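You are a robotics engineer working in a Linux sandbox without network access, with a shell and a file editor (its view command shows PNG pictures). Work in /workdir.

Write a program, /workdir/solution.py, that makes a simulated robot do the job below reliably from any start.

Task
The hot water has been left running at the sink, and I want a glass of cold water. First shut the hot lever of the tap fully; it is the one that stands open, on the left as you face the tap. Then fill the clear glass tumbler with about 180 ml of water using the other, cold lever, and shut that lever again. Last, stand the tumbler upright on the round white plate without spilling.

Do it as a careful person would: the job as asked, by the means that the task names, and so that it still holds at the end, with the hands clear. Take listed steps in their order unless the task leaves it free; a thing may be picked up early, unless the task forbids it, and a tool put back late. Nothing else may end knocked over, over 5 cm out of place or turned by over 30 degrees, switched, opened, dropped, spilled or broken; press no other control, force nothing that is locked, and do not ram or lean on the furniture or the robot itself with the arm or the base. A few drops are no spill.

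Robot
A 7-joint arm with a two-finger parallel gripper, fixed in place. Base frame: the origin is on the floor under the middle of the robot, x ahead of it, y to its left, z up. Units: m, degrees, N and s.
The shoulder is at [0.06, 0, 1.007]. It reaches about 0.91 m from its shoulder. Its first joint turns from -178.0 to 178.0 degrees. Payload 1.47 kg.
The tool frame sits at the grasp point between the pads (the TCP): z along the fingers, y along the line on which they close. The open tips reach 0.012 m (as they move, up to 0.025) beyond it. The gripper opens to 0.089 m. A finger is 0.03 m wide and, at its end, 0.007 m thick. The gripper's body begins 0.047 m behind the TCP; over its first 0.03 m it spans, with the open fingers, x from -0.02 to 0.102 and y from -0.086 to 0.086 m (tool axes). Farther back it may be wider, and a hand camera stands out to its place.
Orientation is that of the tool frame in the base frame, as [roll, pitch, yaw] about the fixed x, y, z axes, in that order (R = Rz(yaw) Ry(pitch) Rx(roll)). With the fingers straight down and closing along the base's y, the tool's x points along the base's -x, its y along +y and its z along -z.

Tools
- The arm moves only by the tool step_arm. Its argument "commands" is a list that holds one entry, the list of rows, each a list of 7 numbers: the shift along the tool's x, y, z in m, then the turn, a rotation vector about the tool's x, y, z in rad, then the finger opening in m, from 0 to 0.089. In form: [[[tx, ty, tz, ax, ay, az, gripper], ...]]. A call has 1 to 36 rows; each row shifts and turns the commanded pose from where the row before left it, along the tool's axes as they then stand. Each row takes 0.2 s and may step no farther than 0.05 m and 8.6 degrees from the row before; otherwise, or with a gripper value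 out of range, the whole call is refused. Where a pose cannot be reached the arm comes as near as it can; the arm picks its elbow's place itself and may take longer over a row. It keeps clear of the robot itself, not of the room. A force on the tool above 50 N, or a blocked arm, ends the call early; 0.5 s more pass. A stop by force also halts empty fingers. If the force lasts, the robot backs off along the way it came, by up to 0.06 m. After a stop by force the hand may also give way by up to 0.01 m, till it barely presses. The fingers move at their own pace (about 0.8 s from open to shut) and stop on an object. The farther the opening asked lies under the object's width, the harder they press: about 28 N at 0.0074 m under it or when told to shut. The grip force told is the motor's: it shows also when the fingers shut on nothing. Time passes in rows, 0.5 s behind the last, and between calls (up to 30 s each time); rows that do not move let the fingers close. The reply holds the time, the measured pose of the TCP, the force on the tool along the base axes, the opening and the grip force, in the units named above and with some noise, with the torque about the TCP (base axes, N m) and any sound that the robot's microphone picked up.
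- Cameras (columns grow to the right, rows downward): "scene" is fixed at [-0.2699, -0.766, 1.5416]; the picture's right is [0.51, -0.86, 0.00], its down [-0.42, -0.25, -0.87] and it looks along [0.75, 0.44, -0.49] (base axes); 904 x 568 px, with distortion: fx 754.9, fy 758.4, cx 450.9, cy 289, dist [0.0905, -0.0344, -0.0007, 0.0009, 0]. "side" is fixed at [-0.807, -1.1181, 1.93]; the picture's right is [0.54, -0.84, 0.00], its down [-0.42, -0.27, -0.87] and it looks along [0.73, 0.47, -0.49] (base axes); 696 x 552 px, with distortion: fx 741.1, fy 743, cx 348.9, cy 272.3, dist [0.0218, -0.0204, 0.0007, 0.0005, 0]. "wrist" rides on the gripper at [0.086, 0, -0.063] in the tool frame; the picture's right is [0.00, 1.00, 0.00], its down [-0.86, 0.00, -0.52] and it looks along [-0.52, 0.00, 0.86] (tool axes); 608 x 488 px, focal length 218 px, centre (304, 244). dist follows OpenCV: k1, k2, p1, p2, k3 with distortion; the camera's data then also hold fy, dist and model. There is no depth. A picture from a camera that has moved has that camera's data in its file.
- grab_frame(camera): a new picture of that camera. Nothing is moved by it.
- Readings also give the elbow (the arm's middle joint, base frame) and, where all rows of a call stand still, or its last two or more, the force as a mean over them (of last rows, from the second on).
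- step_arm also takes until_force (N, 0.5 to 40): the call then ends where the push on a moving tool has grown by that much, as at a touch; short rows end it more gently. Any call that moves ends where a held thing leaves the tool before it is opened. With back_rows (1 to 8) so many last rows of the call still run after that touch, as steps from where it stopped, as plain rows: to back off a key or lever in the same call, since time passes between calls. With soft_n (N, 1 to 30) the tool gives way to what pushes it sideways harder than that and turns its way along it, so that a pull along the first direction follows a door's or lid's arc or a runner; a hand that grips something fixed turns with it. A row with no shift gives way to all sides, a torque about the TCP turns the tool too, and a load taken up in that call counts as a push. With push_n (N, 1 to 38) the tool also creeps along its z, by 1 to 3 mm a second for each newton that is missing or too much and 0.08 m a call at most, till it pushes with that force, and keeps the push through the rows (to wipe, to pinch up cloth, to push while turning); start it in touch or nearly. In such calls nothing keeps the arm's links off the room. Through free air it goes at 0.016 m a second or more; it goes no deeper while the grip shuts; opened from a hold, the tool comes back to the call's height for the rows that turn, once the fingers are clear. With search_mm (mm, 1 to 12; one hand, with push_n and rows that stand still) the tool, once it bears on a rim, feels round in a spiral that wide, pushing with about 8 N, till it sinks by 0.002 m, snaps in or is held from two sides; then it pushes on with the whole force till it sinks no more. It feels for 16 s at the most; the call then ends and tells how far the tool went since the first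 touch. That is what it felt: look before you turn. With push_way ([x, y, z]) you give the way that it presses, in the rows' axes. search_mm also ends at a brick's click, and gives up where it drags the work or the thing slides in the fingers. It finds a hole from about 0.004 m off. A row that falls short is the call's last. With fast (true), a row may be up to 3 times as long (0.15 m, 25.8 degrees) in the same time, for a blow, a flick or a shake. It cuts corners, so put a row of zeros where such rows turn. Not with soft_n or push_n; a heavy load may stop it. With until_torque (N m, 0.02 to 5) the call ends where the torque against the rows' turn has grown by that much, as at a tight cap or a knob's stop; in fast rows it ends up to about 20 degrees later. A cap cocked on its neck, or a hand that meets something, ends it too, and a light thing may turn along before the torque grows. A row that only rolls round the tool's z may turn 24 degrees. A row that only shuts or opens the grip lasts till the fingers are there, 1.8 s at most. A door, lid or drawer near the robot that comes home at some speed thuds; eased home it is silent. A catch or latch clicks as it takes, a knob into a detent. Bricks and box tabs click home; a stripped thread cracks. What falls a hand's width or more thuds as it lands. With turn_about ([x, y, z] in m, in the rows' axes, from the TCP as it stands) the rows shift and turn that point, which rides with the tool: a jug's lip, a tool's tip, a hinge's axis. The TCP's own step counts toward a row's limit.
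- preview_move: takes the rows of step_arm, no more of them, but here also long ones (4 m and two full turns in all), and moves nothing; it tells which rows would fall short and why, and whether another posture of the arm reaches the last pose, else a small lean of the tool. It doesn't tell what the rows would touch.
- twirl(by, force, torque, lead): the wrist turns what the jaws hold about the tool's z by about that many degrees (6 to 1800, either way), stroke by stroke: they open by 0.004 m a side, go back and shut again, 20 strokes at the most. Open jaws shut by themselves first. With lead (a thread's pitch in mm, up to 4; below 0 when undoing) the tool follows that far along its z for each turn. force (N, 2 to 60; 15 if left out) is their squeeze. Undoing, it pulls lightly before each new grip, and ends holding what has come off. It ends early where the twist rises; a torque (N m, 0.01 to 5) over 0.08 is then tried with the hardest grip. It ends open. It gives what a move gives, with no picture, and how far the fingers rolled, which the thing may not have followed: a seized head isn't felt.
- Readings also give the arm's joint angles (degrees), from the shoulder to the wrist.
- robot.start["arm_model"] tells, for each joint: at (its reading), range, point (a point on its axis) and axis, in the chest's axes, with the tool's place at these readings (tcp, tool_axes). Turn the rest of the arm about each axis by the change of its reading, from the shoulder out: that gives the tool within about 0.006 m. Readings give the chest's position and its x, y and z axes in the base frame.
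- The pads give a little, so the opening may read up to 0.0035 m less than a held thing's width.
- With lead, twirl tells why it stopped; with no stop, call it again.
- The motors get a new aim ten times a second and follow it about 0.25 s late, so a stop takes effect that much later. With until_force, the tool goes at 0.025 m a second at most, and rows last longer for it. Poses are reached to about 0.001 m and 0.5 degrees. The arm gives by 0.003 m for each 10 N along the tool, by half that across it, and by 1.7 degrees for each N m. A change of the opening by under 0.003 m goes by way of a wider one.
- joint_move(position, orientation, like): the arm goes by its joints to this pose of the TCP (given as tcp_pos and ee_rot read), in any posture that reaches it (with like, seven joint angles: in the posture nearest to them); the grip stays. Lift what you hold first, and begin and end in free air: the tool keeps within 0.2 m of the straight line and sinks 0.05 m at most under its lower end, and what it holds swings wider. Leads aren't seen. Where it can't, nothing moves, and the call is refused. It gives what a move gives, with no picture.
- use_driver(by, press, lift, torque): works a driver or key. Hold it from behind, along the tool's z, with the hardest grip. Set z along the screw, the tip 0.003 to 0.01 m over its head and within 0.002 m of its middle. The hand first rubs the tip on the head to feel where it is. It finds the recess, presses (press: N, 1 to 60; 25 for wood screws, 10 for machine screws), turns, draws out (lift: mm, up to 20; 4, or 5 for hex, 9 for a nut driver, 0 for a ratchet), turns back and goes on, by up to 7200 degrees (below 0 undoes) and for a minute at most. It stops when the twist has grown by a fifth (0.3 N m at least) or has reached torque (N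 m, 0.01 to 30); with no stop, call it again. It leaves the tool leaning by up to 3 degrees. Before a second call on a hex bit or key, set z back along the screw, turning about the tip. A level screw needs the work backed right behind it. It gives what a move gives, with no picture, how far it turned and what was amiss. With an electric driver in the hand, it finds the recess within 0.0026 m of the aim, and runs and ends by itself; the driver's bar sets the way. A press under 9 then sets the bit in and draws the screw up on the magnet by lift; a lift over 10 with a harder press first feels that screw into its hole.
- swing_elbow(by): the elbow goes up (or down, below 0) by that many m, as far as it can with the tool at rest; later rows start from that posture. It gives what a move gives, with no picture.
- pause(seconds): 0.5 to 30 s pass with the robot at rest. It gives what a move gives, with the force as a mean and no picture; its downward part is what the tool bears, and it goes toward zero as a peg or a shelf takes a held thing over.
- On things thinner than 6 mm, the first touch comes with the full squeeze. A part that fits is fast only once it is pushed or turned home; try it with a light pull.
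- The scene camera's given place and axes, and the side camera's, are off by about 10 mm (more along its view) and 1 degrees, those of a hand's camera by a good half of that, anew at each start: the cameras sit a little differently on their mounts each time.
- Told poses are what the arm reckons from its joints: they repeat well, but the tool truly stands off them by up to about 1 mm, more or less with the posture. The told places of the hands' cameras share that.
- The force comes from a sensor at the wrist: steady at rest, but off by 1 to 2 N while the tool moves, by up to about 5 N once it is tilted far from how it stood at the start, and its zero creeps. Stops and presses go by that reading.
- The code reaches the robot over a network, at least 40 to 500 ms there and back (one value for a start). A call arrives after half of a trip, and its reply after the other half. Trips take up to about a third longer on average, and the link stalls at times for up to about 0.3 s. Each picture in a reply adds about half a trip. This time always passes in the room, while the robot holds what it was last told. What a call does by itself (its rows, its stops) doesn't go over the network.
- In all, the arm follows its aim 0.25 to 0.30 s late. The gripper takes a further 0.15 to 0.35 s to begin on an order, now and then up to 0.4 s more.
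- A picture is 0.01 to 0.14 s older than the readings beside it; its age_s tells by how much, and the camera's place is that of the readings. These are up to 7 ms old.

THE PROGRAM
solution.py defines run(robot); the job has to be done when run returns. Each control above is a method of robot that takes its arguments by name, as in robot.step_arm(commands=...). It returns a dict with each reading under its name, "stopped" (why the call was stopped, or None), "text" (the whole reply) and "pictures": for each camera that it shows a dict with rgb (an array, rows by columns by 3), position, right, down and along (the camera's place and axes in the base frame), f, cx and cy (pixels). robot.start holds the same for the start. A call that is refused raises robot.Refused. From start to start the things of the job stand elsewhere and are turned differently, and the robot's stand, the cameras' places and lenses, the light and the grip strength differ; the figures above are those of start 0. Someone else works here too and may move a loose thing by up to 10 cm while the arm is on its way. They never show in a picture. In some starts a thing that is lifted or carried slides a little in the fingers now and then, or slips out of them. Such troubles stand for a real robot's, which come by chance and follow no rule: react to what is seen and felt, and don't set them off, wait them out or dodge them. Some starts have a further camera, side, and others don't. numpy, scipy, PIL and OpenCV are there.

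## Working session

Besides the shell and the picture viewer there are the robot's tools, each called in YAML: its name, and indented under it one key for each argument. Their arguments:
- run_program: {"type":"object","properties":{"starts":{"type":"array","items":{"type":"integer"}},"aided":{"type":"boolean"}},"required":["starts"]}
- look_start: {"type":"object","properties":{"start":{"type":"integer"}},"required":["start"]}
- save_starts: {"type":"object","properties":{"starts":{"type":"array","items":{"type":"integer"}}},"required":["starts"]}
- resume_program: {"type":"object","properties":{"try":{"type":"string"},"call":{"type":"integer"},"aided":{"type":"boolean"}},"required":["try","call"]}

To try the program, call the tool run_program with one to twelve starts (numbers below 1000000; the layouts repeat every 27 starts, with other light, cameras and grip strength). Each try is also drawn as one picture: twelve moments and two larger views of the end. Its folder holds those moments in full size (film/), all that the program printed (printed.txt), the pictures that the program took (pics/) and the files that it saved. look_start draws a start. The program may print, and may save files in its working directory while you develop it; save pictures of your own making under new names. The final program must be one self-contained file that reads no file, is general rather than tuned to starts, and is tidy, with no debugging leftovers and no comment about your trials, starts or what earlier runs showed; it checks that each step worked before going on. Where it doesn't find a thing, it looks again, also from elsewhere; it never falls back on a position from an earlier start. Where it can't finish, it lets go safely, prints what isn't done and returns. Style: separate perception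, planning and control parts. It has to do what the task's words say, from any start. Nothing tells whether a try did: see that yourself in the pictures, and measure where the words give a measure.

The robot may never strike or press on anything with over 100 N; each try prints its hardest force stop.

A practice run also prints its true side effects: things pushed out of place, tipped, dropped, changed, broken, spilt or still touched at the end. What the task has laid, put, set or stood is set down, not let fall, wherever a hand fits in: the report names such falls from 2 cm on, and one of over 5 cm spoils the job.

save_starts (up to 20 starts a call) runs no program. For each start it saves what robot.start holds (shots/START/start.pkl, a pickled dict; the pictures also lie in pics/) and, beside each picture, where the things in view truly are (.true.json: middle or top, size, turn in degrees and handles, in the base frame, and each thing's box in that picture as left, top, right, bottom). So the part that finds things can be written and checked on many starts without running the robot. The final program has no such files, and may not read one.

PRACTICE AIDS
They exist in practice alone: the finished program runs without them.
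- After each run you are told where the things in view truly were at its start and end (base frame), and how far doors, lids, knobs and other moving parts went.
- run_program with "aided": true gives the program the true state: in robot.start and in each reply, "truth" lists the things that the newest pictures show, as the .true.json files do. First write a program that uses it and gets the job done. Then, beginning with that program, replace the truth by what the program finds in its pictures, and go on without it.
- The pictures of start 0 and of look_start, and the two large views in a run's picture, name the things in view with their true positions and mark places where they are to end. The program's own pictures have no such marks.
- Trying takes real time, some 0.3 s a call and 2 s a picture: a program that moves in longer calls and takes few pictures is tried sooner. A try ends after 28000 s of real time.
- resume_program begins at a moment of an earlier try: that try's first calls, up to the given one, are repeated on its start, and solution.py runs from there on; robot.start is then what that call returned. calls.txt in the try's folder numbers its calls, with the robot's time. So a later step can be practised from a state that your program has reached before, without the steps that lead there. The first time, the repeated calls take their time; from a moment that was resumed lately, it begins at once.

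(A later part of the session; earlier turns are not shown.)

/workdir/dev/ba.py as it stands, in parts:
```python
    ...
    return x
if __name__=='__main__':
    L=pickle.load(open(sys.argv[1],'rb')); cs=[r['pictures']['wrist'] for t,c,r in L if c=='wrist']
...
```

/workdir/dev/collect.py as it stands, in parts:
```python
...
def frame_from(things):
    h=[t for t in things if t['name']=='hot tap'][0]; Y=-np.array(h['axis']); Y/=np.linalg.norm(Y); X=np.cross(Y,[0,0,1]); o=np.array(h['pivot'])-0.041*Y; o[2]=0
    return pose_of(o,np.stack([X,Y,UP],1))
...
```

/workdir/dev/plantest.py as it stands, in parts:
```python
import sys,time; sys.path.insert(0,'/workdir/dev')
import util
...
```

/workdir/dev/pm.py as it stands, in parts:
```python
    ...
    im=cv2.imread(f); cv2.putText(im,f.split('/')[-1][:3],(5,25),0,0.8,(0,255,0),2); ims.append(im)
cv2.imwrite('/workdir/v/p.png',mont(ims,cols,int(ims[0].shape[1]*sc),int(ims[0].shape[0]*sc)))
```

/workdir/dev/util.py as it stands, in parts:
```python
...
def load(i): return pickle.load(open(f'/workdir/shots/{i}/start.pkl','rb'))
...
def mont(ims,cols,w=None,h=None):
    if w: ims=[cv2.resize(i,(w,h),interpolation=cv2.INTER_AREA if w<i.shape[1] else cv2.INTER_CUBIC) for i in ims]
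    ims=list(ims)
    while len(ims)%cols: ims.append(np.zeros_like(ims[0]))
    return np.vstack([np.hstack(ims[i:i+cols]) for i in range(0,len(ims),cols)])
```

```bash
cd /workdir; for s in 2 5 7; do echo == $s; cut -c1-330 runs/007_start$s/printed.txt | sed -e 's/T \[[^]]*\]//' -e 's/q \[[^]]*\]//' | awk '/pick_far/{f=1} f' | head -32; done
```

```text
== 2
pick_far 74.6 err [0.0007 0.218 ] F [0.15, 0.26, 0.25]  w 0.0889 0.0  None [('hot ', -0.0), ('tumb', [0.556, 0.244, 0.96])]
MOVED
pick_far 79.0 err [0.0002 0.1722] F [0.12, 0.27, 0.31]  w 0.0889 0.0  None [('hot ', -0.0), ('tumb', [0.556, 0.244, 0.96])]
pick_near 81.8 err [0.0006 0.1995] F [0.19, 0.28, 0.21]  w 0.0889 0.1  None [('hot ', -0.0), ('tumb', [0.556, 0.244, 0.96])]
pick_in 86.1 err [0.0004 0.218 ] F [0.16, 0.25, 0.14]  w 0.0889 0.1  None [('hot ', -0.0), ('tumb', [0.556, 0.244, 0.96])]
tare 88.8 err [0.0004 0.218 ] F [0.16, 0.24, 0.1]  w 0.0889 0.0  None
pick_up 93.1 err [0.0004 0.2303] F [0.09, 0.34, -2.55]  w 0.0766 28.0  None [('hot ', -0.0), ('tumb', [0.556, 0.244, 0.994])]
weigh 95.8 err [0.0003 0.2303] F [0.1, 0.29, -2.56]  w 0.0766 27.6  None
fill0 100.4 err [0.0023 0.2   ] F [0.29, 0.48, 0.35]  w 0.0598 0.1  None [('hot ', -0.0), ('tumb', [0.546, -0.109, 0.782]), ('cold', 24.1)]
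w0 105.1 err [0.0023 0.2   ] F [0.33, 0.49, 0.4]  w 0.0598 0.1  None
Traceback (most recent call last):
  File "solution.py", line 565, in run
    a.follow(a.glide(ready,[under],0.1)+[under]*(10 if n else 12)+a.glide(under,[ready],0.1)); w=a.load(3); look(f'fill{n+1}',rest=False); print('ML',(w-w0)*102)
    ~~~~~~~~^^^^^^^^^^^^^^^^^^^^^^^^^^^^^^^^^^^^^^^^^^^^^^^^^^^^^^^^^^^^^^^^^^^^^^^^^^^^^^^^^
  File "solution.py", line 477, in follow
    self.reading = self.robot.step_arm(commands=[rows], **guards)
                   ~~~~~~~~~~~~~~~~~~~^^^^^^^^^^^^^^^^^^^^^^^^^^^
Refused: row 1 steps farther than a row can; nothing moved
== 5
pick_far 78.5 err [0.0004 0.1875] F [-0.39, 0.35, 0.28]  w 0.0888 0.1  None [('hot ', -0.0), ('tumb', [0.071, 0.552, 0.96])]
pick_near 81.7 err [0.0008 0.1875] F [-0.34, 0.5, 0.28]  w 0.0888 0.1  None [('hot ', -0.0), ('tumb', [0.071, 0.552, 0.96])]
pick_in 86.6 err [0.0005 0.1286] F [-0.35, 0.42, 0.23]  w 0.0888 0.0  None [('hot ', -0.0), ('tumb', [0.071, 0.552, 0.96])]
tare 89.7 err [0.0005 0.1286] F [-0.41, 0.46, 0.31]  w 0.0888 0.1  None
pick_up 94.2 err [0.0007 0.1286] F [-0.44, 0.51, -2.43]  w 0.0789 27.8  None [('hot ', -0.0), ('tumb', [0.07, 0.552, 0.994])]
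weigh 97.3 err [0.0007 0.1286] F [-0.43, 0.55, -2.46]  w 0.0789 28.0  None
fill0 106.7 err [0.0011 0.225 ] F [-0.83, 0.61, 0.15]  w 0.078 28.1  None [('hot ', -0.0), ('tumb', [0.466, 0.303, 0.929]), ('cold', 20.8)]
w0 111.8 err [0.001 0.225] F [-0.89, 0.64, 0.12]  w 0.078 28.2  None
fill1 120.3 err [0.0005 0.225 ] F [-0.93, 0.51, 0.15]  w 0.078 27.5  None [('hot ', -0.0), ('tumb', [0.466, 0.304, 0.929]), ('cold', 20.8)]
ML -3.06
fill2 128.8 err [0.0003 0.2307] F [-0.88, 0.5, 0.21]  w 0.078 28.3  None [('hot ', -0.0), ('tumb', [0.465, 0.304, 0.924]), ('cold', 20.8)]
ML -9.18
fill3 137.3 err [0.0004 0.2307] F [-0.98, 0.46, 0.27]  w 0.078 28.4  None [('hot ', -0.0), ('tumb', [0.466, 0.304, 0.924]), ('cold', 20.8)]
ML -15.300000000000002
fill4 145.8 err [0.0003 0.2307] F [-0.96, 0.55, 0.25]  w 0.078 27.9  None [('hot ', -0.0), ('tumb', [0.466, 0.304, 0.923]), ('cold', 20.8)]
ML -13.26
fill5 154.2 err [2.00e-04 2.25e-01] F [-0.96, 0.53, 0.3]  w 0.078 28.2  None [('hot ', -0.0), ('tumb', [0.466, 0.304, 0.923]), ('cold', 20.8)]
ML -18.36
fill6 162.7 err [0.0006 0.225 ] F [-1.12, 0.54, 0.25]  w 0.078 27.5  None [('hot ', -0.0), ('tumb', [0.465, 0.304, 0.924]), ('cold', 20.8)]
ML -13.26
park_over 168.4 err [0.001 0.1  ] F [-1.07, 0.43, 0.22]  w 0.06 0.1  None [('hot ', -0.0), ('tumb', [0.359, 0.327, 0.79]), ('cold', 20.8)]
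down 186.7 err [0.0034 0.2643] F [-0.7, 0.4, 0.4]  w 0.06 0.0  None [ 0.0015  0.0008 -0.0179]
park_open 189.7 err [0.0034 0.2643] F [-0.76, 0.41, 0.44]  w 0.0888 0.0  None [('hot ', -0.0), ('tumb', [0.359, 0.327, 0.79])]
park_near 193.6 err [0.0028 0.2643] F [-0.92, 0.61, 0.26]  w 0.0888 0.1  None [('hot ', -0.0), ('tumb', [0.359, 0.327, 0.79])]
park_far 196.8 err [0.0026 0.2643] F [-0.82, 0.43, 0.29]  w 0.0888 0.0  None [('hot ', -0.0), ('tumb', [0.359, 0.327, 0.79])]
jump 200.3 err [0.0012 0.1907] F [-1.1, 0.5, 0.0]  w 0.0888 0.1  None [30 34] [ -3. -29.   9. 134.  61.  49. -80.] 0.9
shut_front 201.6 err [0.0011 0.1907] F [-1.11, 0.47, -0.03]  w 0.0888 0.0  None [('hot ', -0.0), ('tumb', [0.359, 0.327, 0.79]), ('cold', 20.8)]
shut_wide 206.6 err [0.0006 0.1433] F [-1.35, 0.46, 0.14]  w 0.0405 0.1  None [('hot ', -0.0), ('tumb', [0.359, 0.327, 0.79]), ('cold', 20.8)]
shut_near 210.0 err [0.0004 0.1433] F [-1.37, 0.4, 0.06]  w 0.0405 0.1  None [('hot ', -0.0), ('tumb', [0.359, 0.327, 0.79]), ('cold', 20.8)]
gripped 215.0 err [0.0011 0.2097] F [-0.02, 0.59, 0.19]  w 0.0129 28.1  None
stroke 217.5 err [0. 0.] F [-1.5, 0.8, 0.8]  w 0.0129 27.6  stopped in row 9: the force on the tool changed by as much as was asked; the commanded pose now lies on the row's line, as far along as the tool got [ 0.0021 -0.0715  1.0322]
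shut_done 221.9 err [0.0017 0.7728] F [-1.1, 0.46, 0.19]  w 0.0405 0.0  None [('hot ', -0.0), ('tumb', [0.359, 0.327, 0.79]), ('cold', 0.1)]
== 7
pick_far 73.6 err [3.000e-04 3.425e-01] F [0.21, 0.14, -0.96]  w 0.0888 0.1  None [('hot ', 1.1), ('tumb', [0.481, -0.071, 0.96])]
pick_near 76.3 err [0.0005 0.0428] F [0.15, -0.01, -0.71]  w 0.0888 0.1  None [('hot ', 1.1), ('tumb', [0.481, -0.071, 0.96])]
pick_in 80.7 err [0.0005 0.0428] F [-0.03, -0.12, -0.85]  w 0.0888 0.1  None [('hot ', 1.1), ('tumb', [0.481, -0.071, 0.96])]
tare 83.5 err [0.0005 0.0428] F [-0.14, -0.03, -0.9]  w 0.0888 0.0  None
pick_up 87.7 err [0.0007 0.1165] F [-0.09, 0.31, -3.47]  w 0.0776 28.2  None [('hot ', 1.1), ('tumb', [0.482, -0.071, 0.994])]
weigh 90.5 err [0.0007 0.1744] F [-0.01, 0.27, -3.55]  w 0.0776 27.6  None
fill0 98.6 err [0.0006 0.3656] F [-0.23, -0.14, -3.48]  w 0.0788 27.5  None [('hot ', 1.1), ('tumb', [0.241, -0.454, 0.93]), ('cold', 17.0)]
w0 103.4 err [0.0005 0.3337] F [-0.38, -0.21, -3.48]  w 0.0788 27.7  None
fill1 111.7 err [0.0012 0.3337] F [-0.43, -0.32, -3.79]  w 0.0788 27.6  None [('hot ', 1.1), ('tumb', [0.241, -0.453, 0.93]), ('cold', 17.0)]
ML 31.620000000000005
fill2 119.7 err [0.0004 0.3337] F [-0.35, -0.18, -3.93]  w 0.078 28.7  None [('hot ', 1.1), ('tumb', [0.242, -0.454, 0.929]), ('cold', 17.0)]
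ML 45.90000000000002
fill3 127.8 err [0.0014 0.3337] F [-0.2, -0.19, -4.13]  w 0.078 27.3  None [('hot ', 1.1), ('tumb', [0.243, -0.454, 0.929]), ('cold', 17.0)]
ML 66.3
fill4 135.8 err [0.0009 0.3337] F [-0.48, -0.43, -4.89]  w 0.078 27.6  None [('hot ', 1.1), ('tumb', [0.242, -0.454, 0.929]), ('cold', 17.0)]
ML 143.81999999999996
fill5 143.9 err [0.0009 0.3337] F [-0.15, -0.29, -4.98]  w 0.078 28.1  None [('hot ', 1.1), ('tumb', [0.24, -0.454, 0.927]), ('cold', 17.0)]
ML 153.00000000000006
fill6 151.9 err [0.0008 0.3337] F [-0.36, -0.26, -5.78]  w 0.078 27.5  None [('hot ', 1.1), ('tumb', [0.24, -0.454, 0.927]), ('cold', 17.0)]
ML 234.60000000000002
park_over 161.8 err [0.0004 0.1292] F [0.11, -0.13, -1.22]  w 0.078 27.3  None [('hot ', 1.1), ('tumb', [0.458, -0.089, 0.967])]
down 166.2 err [0. 0.] F [0.2, 0.3, -0.3]  w 0.078 27.6  stopped in row 6: the force on the tool changed by as much as was asked; the commanded pose now lies on the row's line, as far along as the tool got [ 0.0008 -0.0004  0.0094]
park_open 168.7 err [0. 0.] F [0.24, 0.36, -1.0]  w 0.0888 0.1  None [('hot ', 1.1), ('tumb', [0.456, -0.09, 0.952])]
park_near 172.2 err [0.0001 0.    ] F [0.04, 0.34, -0.78]  w 0.0888 0.0  None [('hot ', 1.1), ('tumb', [0.456, -0.09, 0.952])]
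park_far 175.0 err [0.0008 0.    ] F [0.02, 0.31, -0.96]  w 0.0888 0.1  None [('hot ', 1.1), ('tumb', [0.456, -0.09, 0.952])]
jump 177.9 err [0.0021 0.2392] F [-0.6, -0.2, -0.6]  w 0.0888 0.1  None [20 34] [-86. -15. -16. 121.  54.  59. -89.] 0.84
shut_front 179.0 err [0.002  0.2392] F [-0.24, -0.02, -0.65]  w 0.0888 0.0  None [('hot ', 1.1), ('tumb', [0.456, -0.09, 0.952]), ('cold', 17.0)]
shut_wide 183.3 err [0.0004 0.1347] F [-0.26, 0.02, -0.96]  w 0.04 0.0  None [('hot ', 1.1), ('tumb', [0.456, -0.09, 0.952]), ('cold', 17.0)]
shut_near 186.2 err [1.000e-04 1.734e-01] F [-0.79, 0.08, -0.72]  w 0.04 0.1  None [('hot ', 1.1), ('tumb', [0.456, -0.09, 0.952]), ('cold', 17.0)]
gripped 190.8 err [0.0007 0.1108] F [-0.37, 0.56, -0.8]  w 0.0127 27.7  None
stroke 192.9 err [0. 0.] F [-0.2, 0.5, -1.1]  w 0.0127 27.4  stopped in row 8: the force on the tool changed by as much as was asked; the commanded pose now lies on the row's line, as far along as the tool got [ 1.0000e-04 -7.1400e-02  1.0317e+00]
shut_done 197.6 err [0.0012 0.5059] F [-0.14, -0.08, -0.25]  w 0.0404 0.0  None [('hot ', 1.1), ('tumb', [0.456, -0.09, 0.952]), ('cold', -0.0)]
```

```bash
cd /workdir; cat runs/007_start2/calls.txt | tail -14 | cut -c1-400; ls runs/007_start2 runs/007_start2/film; echo; sed -n '68,100p' runs/007_start5/calls.txt | cut -c1-300
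```

```text
58 81.9 s grab_frame
59 85.0 s step_arm
60 86.1 s pause
61 86.2 s grab_frame
62 88.8 s pause
63 90.5 s step_arm
64 92.0 s step_arm
65 93.1 s pause
66 93.2 s grab_frame
67 95.8 s pause
68 99.3 s step_arm
69 100.4 s pause
70 100.5 s grab_frame
71 105.1 s pause
runs/007_start2:
calls.txt
film
film.png
log.pkl
pics
printed.txt
solution.py

runs/007_start2/film:
00_0s.png
01_13s.png
02_18s.png
03_30s.png
04_42s.png
05_47s.png
06_61s.png
07_66s.png
08_77s.png
09_90s.png
10_96s.png
11_105s.png

68 120.3 s pause
69 120.6 s grab_frame
70 125.1 s step_arm
71 128.8 s pause
72 129.0 s grab_frame
73 133.5 s step_arm
74 137.3 s pause
75 137.5 s grab_frame
76 142.0 s step_arm
77 145.8 s pause
78 146.0 s grab_frame
79 150.5 s step_arm
80 154.2 s pause
81 154.5 s grab_frame
82 159.0 s step_arm
83 162.7 s pause
84 162.9 s grab_frame
85 164.4 s step_arm
86 167.1 s step_arm
87 168.4 s pause
88 168.6 s grab_frame
89 177.5 s step_arm
90 181.3 s step_arm
91 182.5 s pause
92 186.7 s step_arm
93 188.5 s step_arm
94 189.7 s pause
95 189.9 s grab_frame
96 192.4 s step_arm
97 193.6 s pause
98 193.9 s grab_frame
99 195.6 s step_arm
100 196.8 s pause
```

```bash
cd /workdir; cat > dev/lg.py <<'EOF'
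import sys,pickle,glob; sys.path.insert(0,'/workdir/dev')
from util import *
def getlog(d): return pickle.load(open(glob.glob(f'/workdir/runs/{d}/log.pkl')[0],'rb'))
if __name__=='__main__':
    ims=[]
    for a in sys.argv[3:]:
        d,tags=a.split(':'); L={e[0]:e for e in getlog(d)}
        for t in tags.split(','):
            p=list(L[t][1].values())[0]; im=cv2.resize(p['rgb'][...,::-1].copy(),(608,488)); cv2.putText(im,d[4:]+' '+t,(5,25),0,0.7,(0,255,0),2); ims.append(im)
    sc=float(sys.argv[2]); cv2.imwrite('/workdir/v/p.png',mont(ims,int(sys.argv[1]),int(608*sc),int(488*sc)))
EOF
python3 dev/lg.py 3 1 007_start7:pick_up,fill0,park_over 007_start5:pick_up,fill0,park_over 007_start2:pick_in,pick_up,fill0
python3 - <<'EOF'
import sys; sys.path.insert(0,'/workdir/dev')
from lg import *
for d in ('007_start7','007_start5','007_start2','007_start9'):
    for e in getlog(d):
        if e[0] in('pick_up','fill0','fill1','park_over'):
            print(d,e[0],e[3]['tcp_pos'],[t for t in e[2] if t['name']=='tumbler'], e[3].get('sound'), e[3]['text'][:0])
EOF
```

```text
007_start7 pick_up [0.4786, -0.0723, 1.0175] [{'name': 'tumbler', 'centre': [0.482, -0.071, 0.994], 'size': [0.08, 0.078, 0.092], 'yaw': -45.0, 'tilt': 0, 'foot_top_z': [0.948, 1.04]}] None 
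007_start7 fill0 [0.2312, -0.4476, 0.9863] [{'name': 'tumbler', 'centre': [0.241, -0.454, 0.93], 'size': [0.08, 0.078, 0.092], 'yaw': -107.0, 'tilt': 2, 'foot_top_z': [0.882, 0.977]}] None 
007_start7 fill1 [0.2323, -0.4472, 0.9862] [{'name': 'tumbler', 'centre': [0.241, -0.453, 0.93], 'size': [0.08, 0.078, 0.092], 'yaw': -107.0, 'tilt': 2, 'foot_top_z': [0.882, 0.977]}] None 
007_start7 park_over [0.4789, -0.0728, 1.0182] [{'name': 'tumbler', 'centre': [0.458, -0.089, 0.967], 'size': [0.08, 0.078, 0.092], 'yaw': -47.0, 'tilt': 56, 'foot_top_z': [0.903, 1.031]}] None 
007_start5 pick_up [0.073, 0.5502, 1.0174] [{'name': 'tumbler', 'centre': [0.07, 0.552, 0.994], 'size': [0.08, 0.078, 0.092], 'yaw': 45.0, 'tilt': 0, 'foot_top_z': [0.948, 1.04]}] None 
007_start5 fill0 [0.4625, 0.292, 0.9864] [{'name': 'tumbler', 'centre': [0.466, 0.303, 0.929], 'size': [0.08, 0.078, 0.092], 'yaw': -8.0, 'tilt': 1, 'foot_top_z': [0.882, 0.976]}] None 
007_start5 fill1 [0.463, 0.2928, 0.9865] [{'name': 'tumbler', 'centre': [0.466, 0.304, 0.929], 'size': [0.08, 0.078, 0.092], 'yaw': -8.0, 'tilt': 1, 'foot_top_z': [0.882, 0.976]}] None 
007_start5 park_over [0.4119, 0.3264, 1.0244] [{'name': 'tumbler', 'centre': [0.359, 0.327, 0.79], 'size': [0.08, 0.078, 0.092], 'yaw': -16.0, 'tilt': 0, 'foot_top_z': [0.744, 0.836]}] None 
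007_start2 pick_up [0.5553, 0.241, 1.0176] [{'name': 'tumbler', 'centre': [0.556, 0.244, 0.994], 'size': [0.08, 0.078, 0.092], 'yaw': 1.0, 'tilt': 0, 'foot_top_z': [0.948, 1.041]}] None 
007_start2 fill0 [0.5682, 0.0436, 1.02] [{'name': 'tumbler', 'centre': [0.546, -0.109, 0.782], 'size': [0.08, 0.078, 0.092], 'yaw': -157.0, 'tilt': 87, 'foot_top_z': [0.723, 0.84]}] None 
007_start9 pick_up [0.4786, -0.1434, 1.0177] [{'name': 'tumbler', 'centre': [0.481, -0.141, 0.994], 'size': [0.08, 0.078, 0.092], 'yaw': -45.0, 'tilt': 0, 'foot_top_z': [0.948, 1.04]}] None 
007_start9 fill0 [0.2328, -0.5142, 0.9858] [{'name': 'tumbler', 'centre': [0.235, -0.516, 0.962], 'size': [0.08, 0.078, 0.092], 'yaw': -124.0, 'tilt': 0, 'foot_top_z': [0.916, 1.009]}] None 
007_start9 fill1 [0.2337, -0.5143, 0.9855] [{'name': 'tumbler', 'centre': [0.236, -0.516, 0.962], 'size': [0.08, 0.078, 0.092], 'yaw': -124.0, 'tilt': 0, 'foot_top_z': [0.916, 1.009]}] None 
007_start9 park_over [0.4788, -0.1425, 1.0177] [{'name': 'tumbler', 'centre': [0.481, -0.141, 0.994], 'size': [0.08, 0.078, 0.092], 'yaw': -60.0, 'tilt': 0, 'foot_top_z': [0.948, 1.04]}] None 
```

View /workdir/v/p.png

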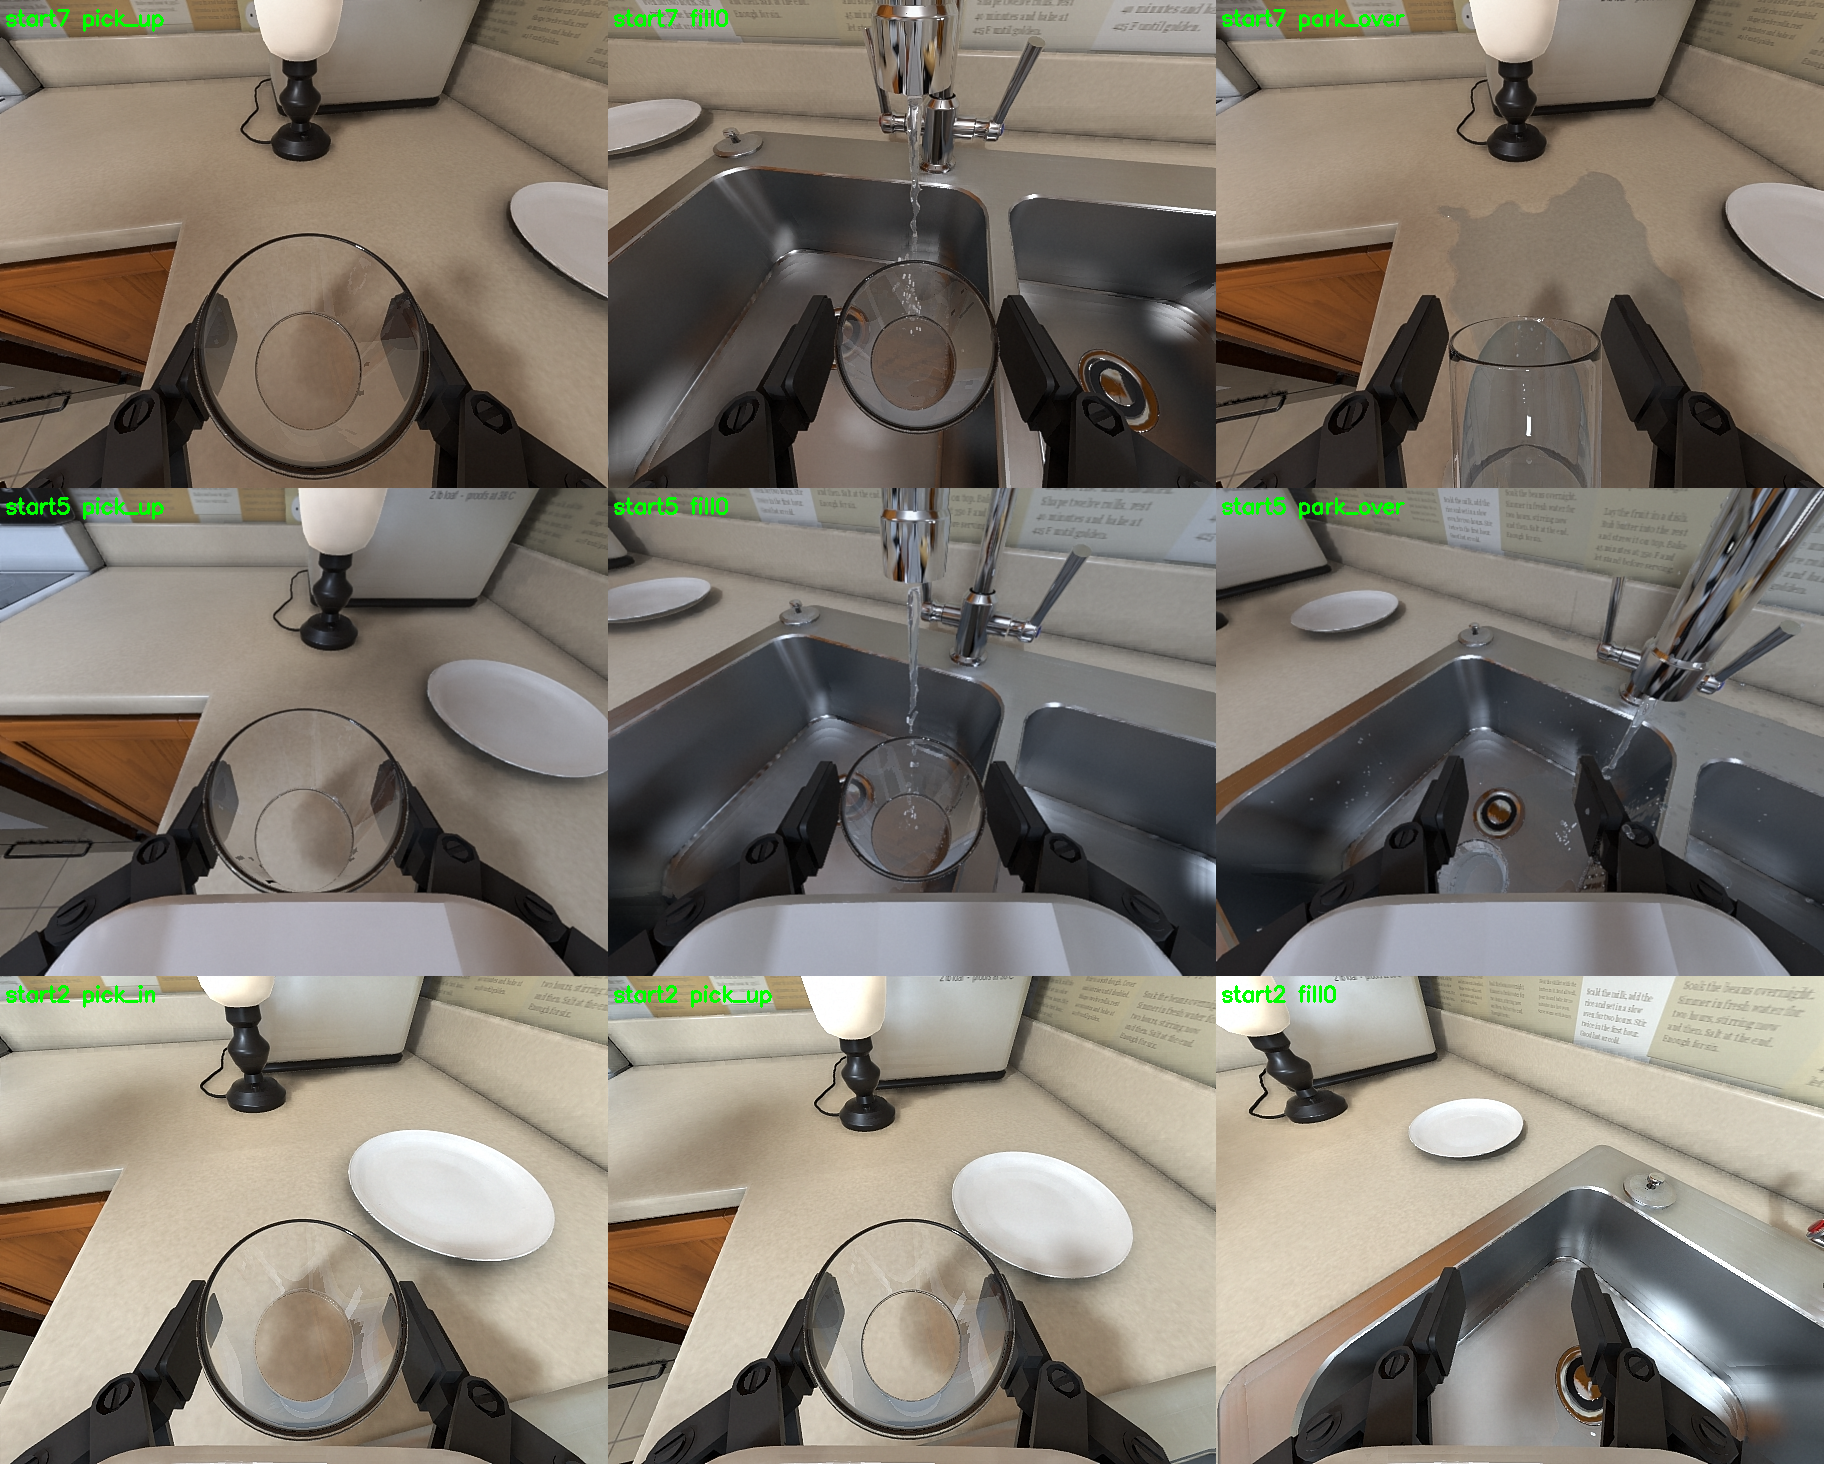

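```bash
cd /workdir; python3 - <<'EOF'
import sys; sys.path.insert(0,'/workdir/dev')
from lg import *
np.set_printoptions(precision=4,suppress=True)
for d in ('007_start7','007_start5','007_start2','007_start22'):
    L=getlog(d); T={t['name']:t for t in L[0][2]}; M=np.linalg.inv(frame_from(T))
    for e in L:
        g=[t for t in e[2] if t['name']=='tumbler']
        if g and (e[0][:4] in('pick','fill','park','shut','star','cold')):
            r=e[3]; print(d,e[0],r['time_s'],tf(M,r['tcp_pos']),tf(M,g[0]['centre']),g[0].get('tilt'),r.get('mean force'),r['ft_torque'],r['gripper_width'])
L=getlog('007_start2'); print(L[-1][3]['text']); print(L[-1][3].keys())
EOF
```

```text
007_start7 start 0.0 [-0.3766 -0.0785  1.2028] [-0.3472  0.4306  0.96  ] 0 None [0.0, 0.0, 0.0] 0.0888
007_start7 cold_front 44.4 [-0.3202 -0.1503  1.1398] [-0.3472  0.4306  0.96  ] 0 [-0.56, -0.13, -0.81] [-0.06, -0.15, 0.04] 0.0404
007_start7 cold_wide 48.5 [-0.0986 -0.1622  1.1242] [-0.3472  0.4306  0.96  ] 0 [-0.34, -0.31, -0.57] [0.02, -0.1, 0.07] 0.0404
007_start7 cold_near 51.6 [-0.039  -0.0898  1.0605] [-0.3472  0.4306  0.96  ] 0 [-0.46, -0.17, -0.7] [-0.03, -0.14, 0.04] 0.0404
007_start7 cold_done 62.3 [-0.0683 -0.089   1.0421] [-0.3472  0.4306  0.96  ] 0 [-0.42, -0.4, -0.92] [-0.02, -0.1, 0.07] 0.0404
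007_start7 cold_donewide 65.3 [-0.1389 -0.1602  1.0818] [-0.3472  0.4306  0.96  ] 0 [-0.32, -0.11, -0.74] [-0.03, -0.13, 0.04] 0.0404
007_start7 pick_far 73.6 [-0.3613  0.3465  1.058 ] [-0.3472  0.4306  0.96  ] 0 [0.21, 0.14, -0.96] [0.08, -0.09, 0.04] 0.0888
007_start7 pick_near 76.3 [-0.3582  0.3661  0.9829] [-0.3472  0.4306  0.96  ] 0 [0.15, -0.01, -0.71] [0.05, -0.08, 0.01] 0.0888
007_start7 pick_in 80.7 [-0.3477  0.4277  0.9835] [-0.3472  0.4306  0.96  ] 0 [-0.03, -0.12, -0.85] [0.08, -0.11, 0.02] 0.0888
007_start7 pick_up 87.7 [-0.348   0.428   1.0175] [-0.3465  0.4313  0.994 ] 0 [-0.09, 0.31, -3.47] [0.04, -0.12, -0.05] 0.0776
007_start7 fill0 98.6 [-0.2575 -0.0123  0.9863] [-0.2461 -0.0099  0.93  ] 2 [-0.23, -0.14, -3.48] [-0.06, -0.1, 0.03] 0.0788
007_start7 fill1 111.7 [-0.257  -0.0113  0.9862] [-0.2468 -0.0092  0.93  ] 2 [-0.43, -0.32, -3.79] [-0.01, -0.05, 0.06] 0.0788
007_start7 fill2 119.7 [-0.258  -0.0117  0.9861] [-0.2454 -0.0092  0.929 ] 1 [-0.35, -0.18, -3.93] [-0.01, -0.05, 0.04] 0.078
007_start7 fill3 127.8 [-0.2571 -0.011   0.9863] [-0.2447 -0.0085  0.929 ] 1 [-0.2, -0.19, -4.13] [0.03, 0.0, 0.06] 0.078
007_start7 fill4 135.8 [-0.2573 -0.0114  0.9859] [-0.2454 -0.0092  0.929 ] 1 [-0.48, -0.43, -4.89] [-0.02, -0.1, 0.09] 0.078
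007_start7 fill5 143.9 [-0.2574 -0.0115  0.9864] [-0.2468 -0.0106  0.927 ] 3 [-0.15, -0.29, -4.98] [0.0, -0.05, 0.06] 0.078
007_start7 fill6 151.9 [-0.2575 -0.0121  0.9866] [-0.2468 -0.0106  0.927 ] 3 [-0.36, -0.26, -5.78] [-0.01, -0.06, 0.04] 0.078
007_start7 park_over 161.8 [-0.3474  0.4279  1.0182] [-0.3507  0.4016  0.967 ] 56 [0.11, -0.13, -1.22] [0.05, -0.09, 0.07] 0.078
007_start7 park_open 168.7 [-0.3468  0.428   0.9924] [-0.3514  0.3995  0.952 ] 87 [0.24, 0.36, -1.0] [0.09, -0.14, -0.03] 0.0888
007_start7 park_near 172.2 [-0.3572  0.3668  0.9924] [-0.3514  0.3995  0.952 ] 87 [0.04, 0.34, -0.78] [0.04, -0.07, -0.04] 0.0888
007_start7 park_far 175.0 [-0.3612  0.3469  1.0672] [-0.3514  0.3995  0.952 ] 87 [0.02, 0.31, -0.96] [0.06, -0.13, -0.05] 0.0888
007_start7 shut_front 179.0 [-0.3189 -0.1484  1.1396] [-0.3514  0.3995  0.952 ] 87 [-0.24, -0.02, -0.65] [-0.04, -0.09, 0.03] 0.0888
007_start7 shut_wide 183.3 [-0.1356 -0.1605  1.0874] [-0.3514  0.3995  0.952 ] 87 [-0.26, 0.02, -0.96] [-0.05, -0.11, -0.04] 0.04
007_start7 shut_near 186.2 [-0.066  -0.0893  1.0442] [-0.3514  0.3995  0.952 ] 87 [-0.79, 0.08, -0.72] [-0.04, -0.1, 0.01] 0.04
007_start7 shut_done 197.6 [-0.038  -0.0895  1.0607] [-0.3514  0.3995  0.952 ] 87 [-0.14, -0.08, -0.25] [-0.01, -0.06, 0.01] 0.0404
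007_start7 shut_donewide 200.6 [-0.0968 -0.1603  1.1241] [-0.3514  0.3995  0.952 ] 87 [-0.33, 0.0, -0.72] [-0.01, -0.11, 0.03] 0.0404
007_start7 pick2_far 211.7 [-0.3608  0.3469  1.0582] [-0.3514  0.3995  0.952 ] 87 [-0.11, 0.18, -0.89] [0.06, -0.13, -0.05] 0.0888
007_start7 pick2_far 216.1 [-0.3661  0.3157  1.0579] [-0.3514  0.3995  0.952 ] 87 [0.12, 0.4, -0.78] [0.05, -0.09, -0.03] 0.0888
007_start7 pick2_near 218.8 [-0.3623  0.3354  0.9828] [-0.3514  0.3995  0.952 ] 87 [-0.06, 0.33, -0.95] [0.07, -0.12, -0.03] 0.0888
007_start7 pick2_in 223.2 [-0.3517  0.3968  0.9829] [-0.3514  0.3995  0.952 ] 87 [0.45, 0.09, -0.82] [0.07, -0.1, 0.01] 0.0888
007_start7 pick2_up 229.8 [-0.3523  0.3964  0.9993] [-0.3528  0.4023  0.952 ] 87 [-0.04, 0.52, -1.22] [0.08, -0.13, -0.03] 0.0595
007_start5 start 0.0 [-0.5156  0.2613  1.2759] [-0.3465  0.4313  0.96  ] 0 None [0.0, 0.0, 0.0] 0.0888
007_start5 cold_front 46.3 [-0.3198 -0.1501  1.1399] [-0.3465  0.4313  0.96  ] 0 [-0.66, 0.44, 0.12] [-0.05, -0.04, -0.09] 0.0399
007_start5 cold_wide 50.6 [-0.0894 -0.1781  1.1243] [-0.3465  0.4313  0.96  ] 0 [-0.69, 0.62, 0.16] [-0.06, -0.05, -0.1] 0.0399
007_start5 cold_near 54.0 [-0.0359 -0.0962  1.0609] [-0.3465  0.4313  0.96  ] 0 [-0.52, 0.49, 0.25] [-0.06, -0.04, -0.08] 0.0399
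007_start5 cold_done 65.7 [-0.07   -0.0955  1.0378] [-0.3465  0.4313  0.96  ] 0 [-0.66, 0.45, 0.24] [-0.05, -0.01, -0.12] 0.0405
007_start5 cold_donewide 69.0 [-0.1377 -0.1755  1.0736] [-0.3465  0.4313  0.96  ] 0 [-0.77, 0.44, 0.13] [-0.03, -0.01, -0.12] 0.0405
007_start5 pick_far 78.5 [-0.3485  0.3465  1.058 ] [-0.3465  0.4313  0.96  ] 0 [-0.39, 0.35, 0.28] [-0.05, -0.05, -0.01] 0.0888
007_start5 pick_near 81.7 [-0.3483  0.3661  0.9835] [-0.3465  0.4313  0.96  ] 0 [-0.34, 0.5, 0.28] [-0.05, -0.04, 0.01] 0.0888
007_start5 pick_in 86.6 [-0.3468  0.4284  0.9834] [-0.3465  0.4313  0.96  ] 0 [-0.35, 0.42, 0.23] [-0.04, -0.04, -0.01] 0.0888
007_start5 pick_up 94.2 [-0.3463  0.4286  1.0174] [-0.3472  0.432   0.994 ] 0 [-0.44, 0.51, -2.43] [-0.06, -0.06, -0.01] 0.0789
007_start5 fill0 106.7 [-0.2535 -0.0294  0.9864] [-0.2432 -0.0241  0.929 ] 1 [-0.83, 0.61, 0.15] [-0.07, -0.03, -0.15] 0.078
007_start5 fill1 120.3 [-0.2526 -0.0291  0.9865] [-0.2425 -0.0233  0.929 ] 1 [-0.93, 0.51, 0.15] [-0.08, -0.02, -0.15] 0.078
007_start5 fill2 128.8 [-0.2525 -0.0289  0.9862] [-0.2432 -0.0226  0.924 ] 2 [-0.88, 0.5, 0.21] [-0.11, -0.02, -0.15] 0.078
007_start5 fill3 137.3 [-0.2524 -0.0293  0.9863] [-0.2425 -0.0233  0.924 ] 2 [-0.98, 0.46, 0.27] [-0.1, -0.02, -0.16] 0.078
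007_start5 fill4 145.8 [-0.2524 -0.0292  0.9858] [-0.2425 -0.0233  0.923 ] 2 [-0.96, 0.55, 0.25] [-0.13, -0.01, -0.15] 0.078
007_start5 fill5 154.2 [-0.2525 -0.0292  0.9858] [-0.2425 -0.0233  0.923 ] 2 [-0.96, 0.53, 0.3] [-0.11, -0.01, -0.15] 0.078
007_start5 fill6 162.7 [-0.2529 -0.0287  0.9862] [-0.2432 -0.0226  0.924 ] 2 [-1.12, 0.54, 0.25] [-0.11, -0.03, -0.17] 0.078
007_start5 park_over 168.4 [-0.265   0.0307  1.0244] [-0.3019  0.0686  0.79  ] 0 [-1.07, 0.43, 0.22] [-0.04, -0.04, -0.16] 0.06
007_start5 park_open 189.7 [-0.3449  0.4278  0.9651] [-0.3019  0.0686  0.79  ] 0 [-0.76, 0.41, 0.44] [-0.06, -0.08, -0.05] 0.0888
007_start5 park_near 193.6 [-0.3464  0.3659  0.9656] [-0.3019  0.0686  0.79  ] 0 [-0.92, 0.61, 0.26] [-0.04, -0.06, -0.05] 0.0888
007_start5 park_far 196.8 [-0.3476  0.3459  1.0405] [-0.3019  0.0686  0.79  ] 0 [-0.82, 0.43, 0.29] [-0.05, -0.06, -0.05] 0.0888
007_start5 shut_front 201.6 [-0.3198 -0.1489  1.14  ] [-0.3019  0.0686  0.79  ] 0 [-1.11, 0.47, -0.03] [-0.04, -0.09, -0.14] 0.0888
007_start5 shut_wide 206.6 [-0.1361 -0.176   1.0773] [-0.3019  0.0686  0.79  ] 0 [-1.35, 0.46, 0.14] [-0.02, -0.04, -0.21] 0.0405
007_start5 shut_near 210.0 [-0.0683 -0.0956  1.0398] [-0.3019  0.0686  0.79  ] 0 [-1.37, 0.4, 0.06] [-0.02, -0.05, -0.21] 0.0405
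007_start5 shut_done 221.9 [-0.0337 -0.097   1.0613] [-0.3019  0.0686  0.79  ] 0 [-1.1, 0.46, 0.19] [-0.06, -0.09, -0.15] 0.0405
007_start5 shut_donewide 226.1 [-0.0865 -0.1778  1.1248] [-0.3019  0.0686  0.79  ] 0 [-1.14, 0.5, 0.13] [-0.05, -0.09, -0.14] 0.0405
007_start5 pick2_far 236.9 [-0.3481  0.347   1.0579] [-0.3019  0.0686  0.79  ] 0 [-0.86, 0.41, 0.27] [-0.05, -0.06, -0.05] 0.0888
007_start5 pick2_far 244.4 [-0.3033 -0.0156  1.0575] [-0.3019  0.0686  0.79  ] 0 [-0.81, 0.52, 0.23] [-0.05, -0.06, -0.03] 0.0888
007_start5 pick2_near 248.4 [-0.3028  0.0035  0.9835] [-0.3019  0.0686  0.79  ] 0 [-0.67, 0.48, 0.09] [-0.03, -0.04, -0.03] 0.0888
007_start5 pick2_in 253.2 [-0.3022  0.0655  0.9835] [-0.3019  0.0686  0.79  ] 0 [-0.71, 0.37, 0.3] [-0.04, -0.07, -0.05] 0.0888
007_start5 pick2_up 260.7 [-0.3024  0.0656  1.0178] [-0.3019  0.0686  0.79  ] 0 [-0.62, 0.39, 0.18] [-0.04, -0.05, -0.02] 0.06
007_start2 start 0.0 [-0.5299  0.3754  1.2514] [-0.347  0.431  0.96 ] 0 None [0.0, 0.0, 0.0] 0.0889
007_start2 cold_front 43.5 [-0.3199 -0.1499  1.1402] [-0.347  0.431  0.96 ] 0 [0.32, 0.35, 0.29] [-0.04, 0.04, -0.04] 0.0399
007_start2 cold_wide 47.4 [-0.0987 -0.1619  1.1236] [-0.347  0.431  0.96 ] 0 [0.22, 0.4, 0.41] [-0.05, 0.02, -0.05] 0.0399
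007_start2 cold_near 51.0 [-0.0393 -0.0902  1.0609] [-0.347  0.431  0.96 ] 0 [0.13, 0.33, 0.49] [-0.06, 0.06, -0.06] 0.0399
007_start2 cold_done 63.1 [-0.0792 -0.0875  1.0349] [-0.347  0.431  0.96 ] 0 [0.33, 0.58, 0.43] [-0.02, 0.05, -0.04] 0.0403
007_start2 cold_donewide 66.0 [-0.1517 -0.1569  1.0708] [-0.347  0.431  0.96 ] 0 [0.12, 0.4, 0.45] [-0.03, 0.09, -0.05] 0.0403
007_start2 pick_far 74.6 [-0.3634  0.3482  1.0578] [-0.281  0.385  0.96 ] 0 [0.15, 0.26, 0.25] [-0.05, 0.02, 0.03] 0.0889
007_start2 pick_far 79.0 [-0.2971  0.3017  1.058 ] [-0.281  0.385  0.96 ] 0 [0.12, 0.27, 0.31] [-0.04, 0.01, 0.01] 0.0889
007_start2 pick_near 81.8 [-0.2938  0.3216  0.983 ] [-0.281  0.385  0.96 ] 0 [0.19, 0.28, 0.21] [-0.07, 0.01, 0.02] 0.0889
007_start2 pick_in 86.1 [-0.2819  0.3821  0.9832] [-0.281  0.385  0.96 ] 0 [0.16, 0.25, 0.14] [-0.04, 0.0, 0.01] 0.0889
007_start2 pick_up 93.1 [-0.2817  0.382   1.0176] [-0.281  0.385  0.994] 0 [0.09, 0.34, -2.55] [-0.01, -0.01, -0.02] 0.0766
007_start2 fill0 100.4 [-0.2688  0.1846  1.02  ] [-0.291  0.032  0.782] 87 [0.29, 0.48, 0.35] [-0.08, 0.02, -0.04] 0.0598
007_start22 start 0.0 [-0.5325  0.3847  1.2845] [-0.3472  0.4306  0.96  ] 0 None [0.0, 0.0, 0.0] 0.0888
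007_start22 cold_front 40.4 [-0.32   -0.1496  1.14  ] [-0.3472  0.4306  0.96  ] 0 [0.44, -0.4, 1.15] [0.12, 0.14, 0.02] 0.04
007_start22 cold_wide 44.1 [-0.0989 -0.1611  1.1236] [-0.3472  0.4306  0.96  ] 0 [0.45, -0.61, 1.24] [0.09, 0.19, 0.05] 0.04
007_start22 cold_near 47.0 [-0.039  -0.09    1.0606] [-0.3472  0.4306  0.96  ] 0 [0.39, -0.65, 1.18] [0.11, 0.16, 0.07] 0.04
007_start22 cold_done 57.8 [-0.0791 -0.088   1.0347] [-0.3472  0.4306  0.96  ] 0 [0.99, -1.09, 1.48] [0.13, 0.23, 0.08] 0.04
007_start22 cold_donewide 60.6 [-0.1514 -0.1566  1.071 ] [-0.3472  0.4306  0.96  ] 0 [0.99, -1.12, 1.58] [0.12, 0.21, 0.09] 0.04
007_start22 pick_far 70.5 [-0.3519  0.3458  1.0579] [-0.3472  0.4306  0.96  ] 0 [0.75, -1.61, 0.86] [0.01, 0.14, 0.25] 0.0888
007_start22 pick_near 73.1 [-0.3515  0.3655  0.983 ] [-0.2503  0.4059  0.96  ] 0 [0.87, -1.56, 0.85] [0.01, 0.12, 0.26] 0.0888
007_start22 pick_near 78.6 [-0.2541  0.341   0.9828] [-0.2503  0.4059  0.96  ] 0 [0.97, -1.53, 0.83] [0.0, 0.15, 0.26] 0.0888
007_start22 pick_in 82.9 [-0.2505  0.4028  0.983 ] [-0.2503  0.4059  0.96  ] 0 [0.81, -1.5, 0.72] [0.01, 0.12, 0.25] 0.0888
007_start22 pick_up 89.4 [-0.2499  0.4028  1.0178] [-0.251   0.4066  0.995 ] 0 [0.92, -1.58, -1.87] [0.01, 0.14, 0.27] 0.0773
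007_start22 fill0 99.6 [-0.2585 -0.0088  0.9857] [-0.256  -0.0057  0.963 ] 0 [0.79, -0.68, -1.23] [0.14, 0.19, 0.03] 0.0773
007_start22 fill1 112.5 [-0.2587 -0.0091  0.9856] [-0.256  -0.0057  0.963 ] 0 [0.84, -0.7, -1.92] [0.15, 0.19, 0.01] 0.0773
007_start22 fill2 120.3 [-0.2581 -0.0084  0.9854] [-0.2553 -0.005   0.962 ] 0 [0.82, -0.77, -2.47] [0.18, 0.21, 0.03] 0.0773
007_start22 fill3 128.2 [-0.2584 -0.0086  0.9854] [-0.256  -0.0057  0.962 ] 0 [0.75, -0.82, -2.98] [0.18, 0.2, 0.05] 0.0768
007_start22 park_over 137.4 [-0.2516  0.403   1.0172] [-0.2524  0.4066  0.994 ] 0 [0.76, -1.46, -3.24] [0.03, 0.18, 0.24] 0.0768
007_start22 park_open 144.9 [-0.251   0.403   0.9833] [-0.2517  0.4073  0.96  ] 0 [0.91, -1.36, 1.19] [0.02, 0.21, 0.27] 0.0888
007_start22 park_near 148.3 [-0.2782  0.3475  0.9835] [-0.2517  0.4073  0.96  ] 0 [0.82, -1.39, 1.1] [0.04, 0.17, 0.23] 0.0888
007_start22 park_far 150.8 [-0.2872  0.3287  1.0583] [-0.2517  0.4073  0.96  ] 0 [0.84, -1.47, 0.97] [0.03, 0.16, 0.24] 0.0888
007_start22 shut_front 154.8 [-0.3195 -0.1486  1.139 ] [-0.2517  0.4073  0.96  ] 0 [0.36, -0.46, 1.15] [0.11, 0.13, 0.03] 0.0888
007_start22 shut_wide 159.0 [-0.1516 -0.1571  1.0718] [-0.2517  0.4073  0.96  ] 0 [0.99, -0.98, 1.48] [0.14, 0.24, 0.1] 0.0396
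007_start22 shut_near 161.8 [-0.0779 -0.0884  1.0355] [-0.2517  0.4073  0.96  ] 0 [0.99, -0.96, 1.47] [0.12, 0.21, 0.1] 0.0396
007_start22 shut_done 172.8 [-0.0364 -0.0936  1.0614] [-0.2517  0.4073  0.96  ] 0 [0.55, -0.49, 1.25] [0.1, 0.16, 0.05] 0.04
007_start22 shut_donewide 175.6 [-0.0953 -0.1646  1.1252] [-0.2517  0.4073  0.96  ] 0 [0.53, -0.51, 1.2] [0.1, 0.19, 0.05] 0.04
007_start22 pick2_far 187.4 [-0.2873  0.3291  1.0584] [-0.2517  0.4073  0.96  ] 0 [0.8, -1.45, 1.04] [0.02, 0.2, 0.24] 0.0888
007_start22 pick2_near 190.0 [-0.2799  0.3486  0.9832] [-0.2517  0.4073  0.96  ] 0 [0.89, -1.48, 1.15] [0.03, 0.19, 0.28] 0.0888
007_start22 pick2_in 194.4 [-0.253   0.4049  0.9828] [-0.2517  0.4073  0.96  ] 0 [0.83, -1.36, 1.1] [0.04, 0.18, 0.23] 0.0888
007_start22 pick2_up 201.0 [-0.253   0.4049  1.0179] [-0.2531  0.4087  0.995 ] 0 [0.8, -1.44, -3.4] [0.02, 0.18, 0.23] 0.0773
time_s: 100.4
tcp_pos: [0.5682, 0.0436, 1.02]
ee_rot: [179.7, -70.0, 48.3]
ft_force: [0.0, 0.5, 0.4]
mean force: [0.29, 0.48, 0.35]
ft_torque: [-0.08, 0.02, -0.04]
gripper_width: 0.0598
grip_force: 0.1
joint angles: [-23.8, -7.8, 9.7, 137.4, 92.2, 57.1, -125.1]
elbow: [0.074, 0.0039, 1.304]
chest position: [-0.0001, 0.0, 1.0068]
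chest axes: [[1.0, 0.0, 0.0], [0.0, 1.0, 0.0], [0.0, 0.0, 1.0]]
dict_keys(['stopped', 'text', 'time_s', 'tcp_pos', 'ee_rot', 'ft_force', 'mean force', 'ft_torque', 'gripper_width', 'grip_force', 'joint angles', 'elbow', 'chest position', 'chest axes', 'truth'])
```

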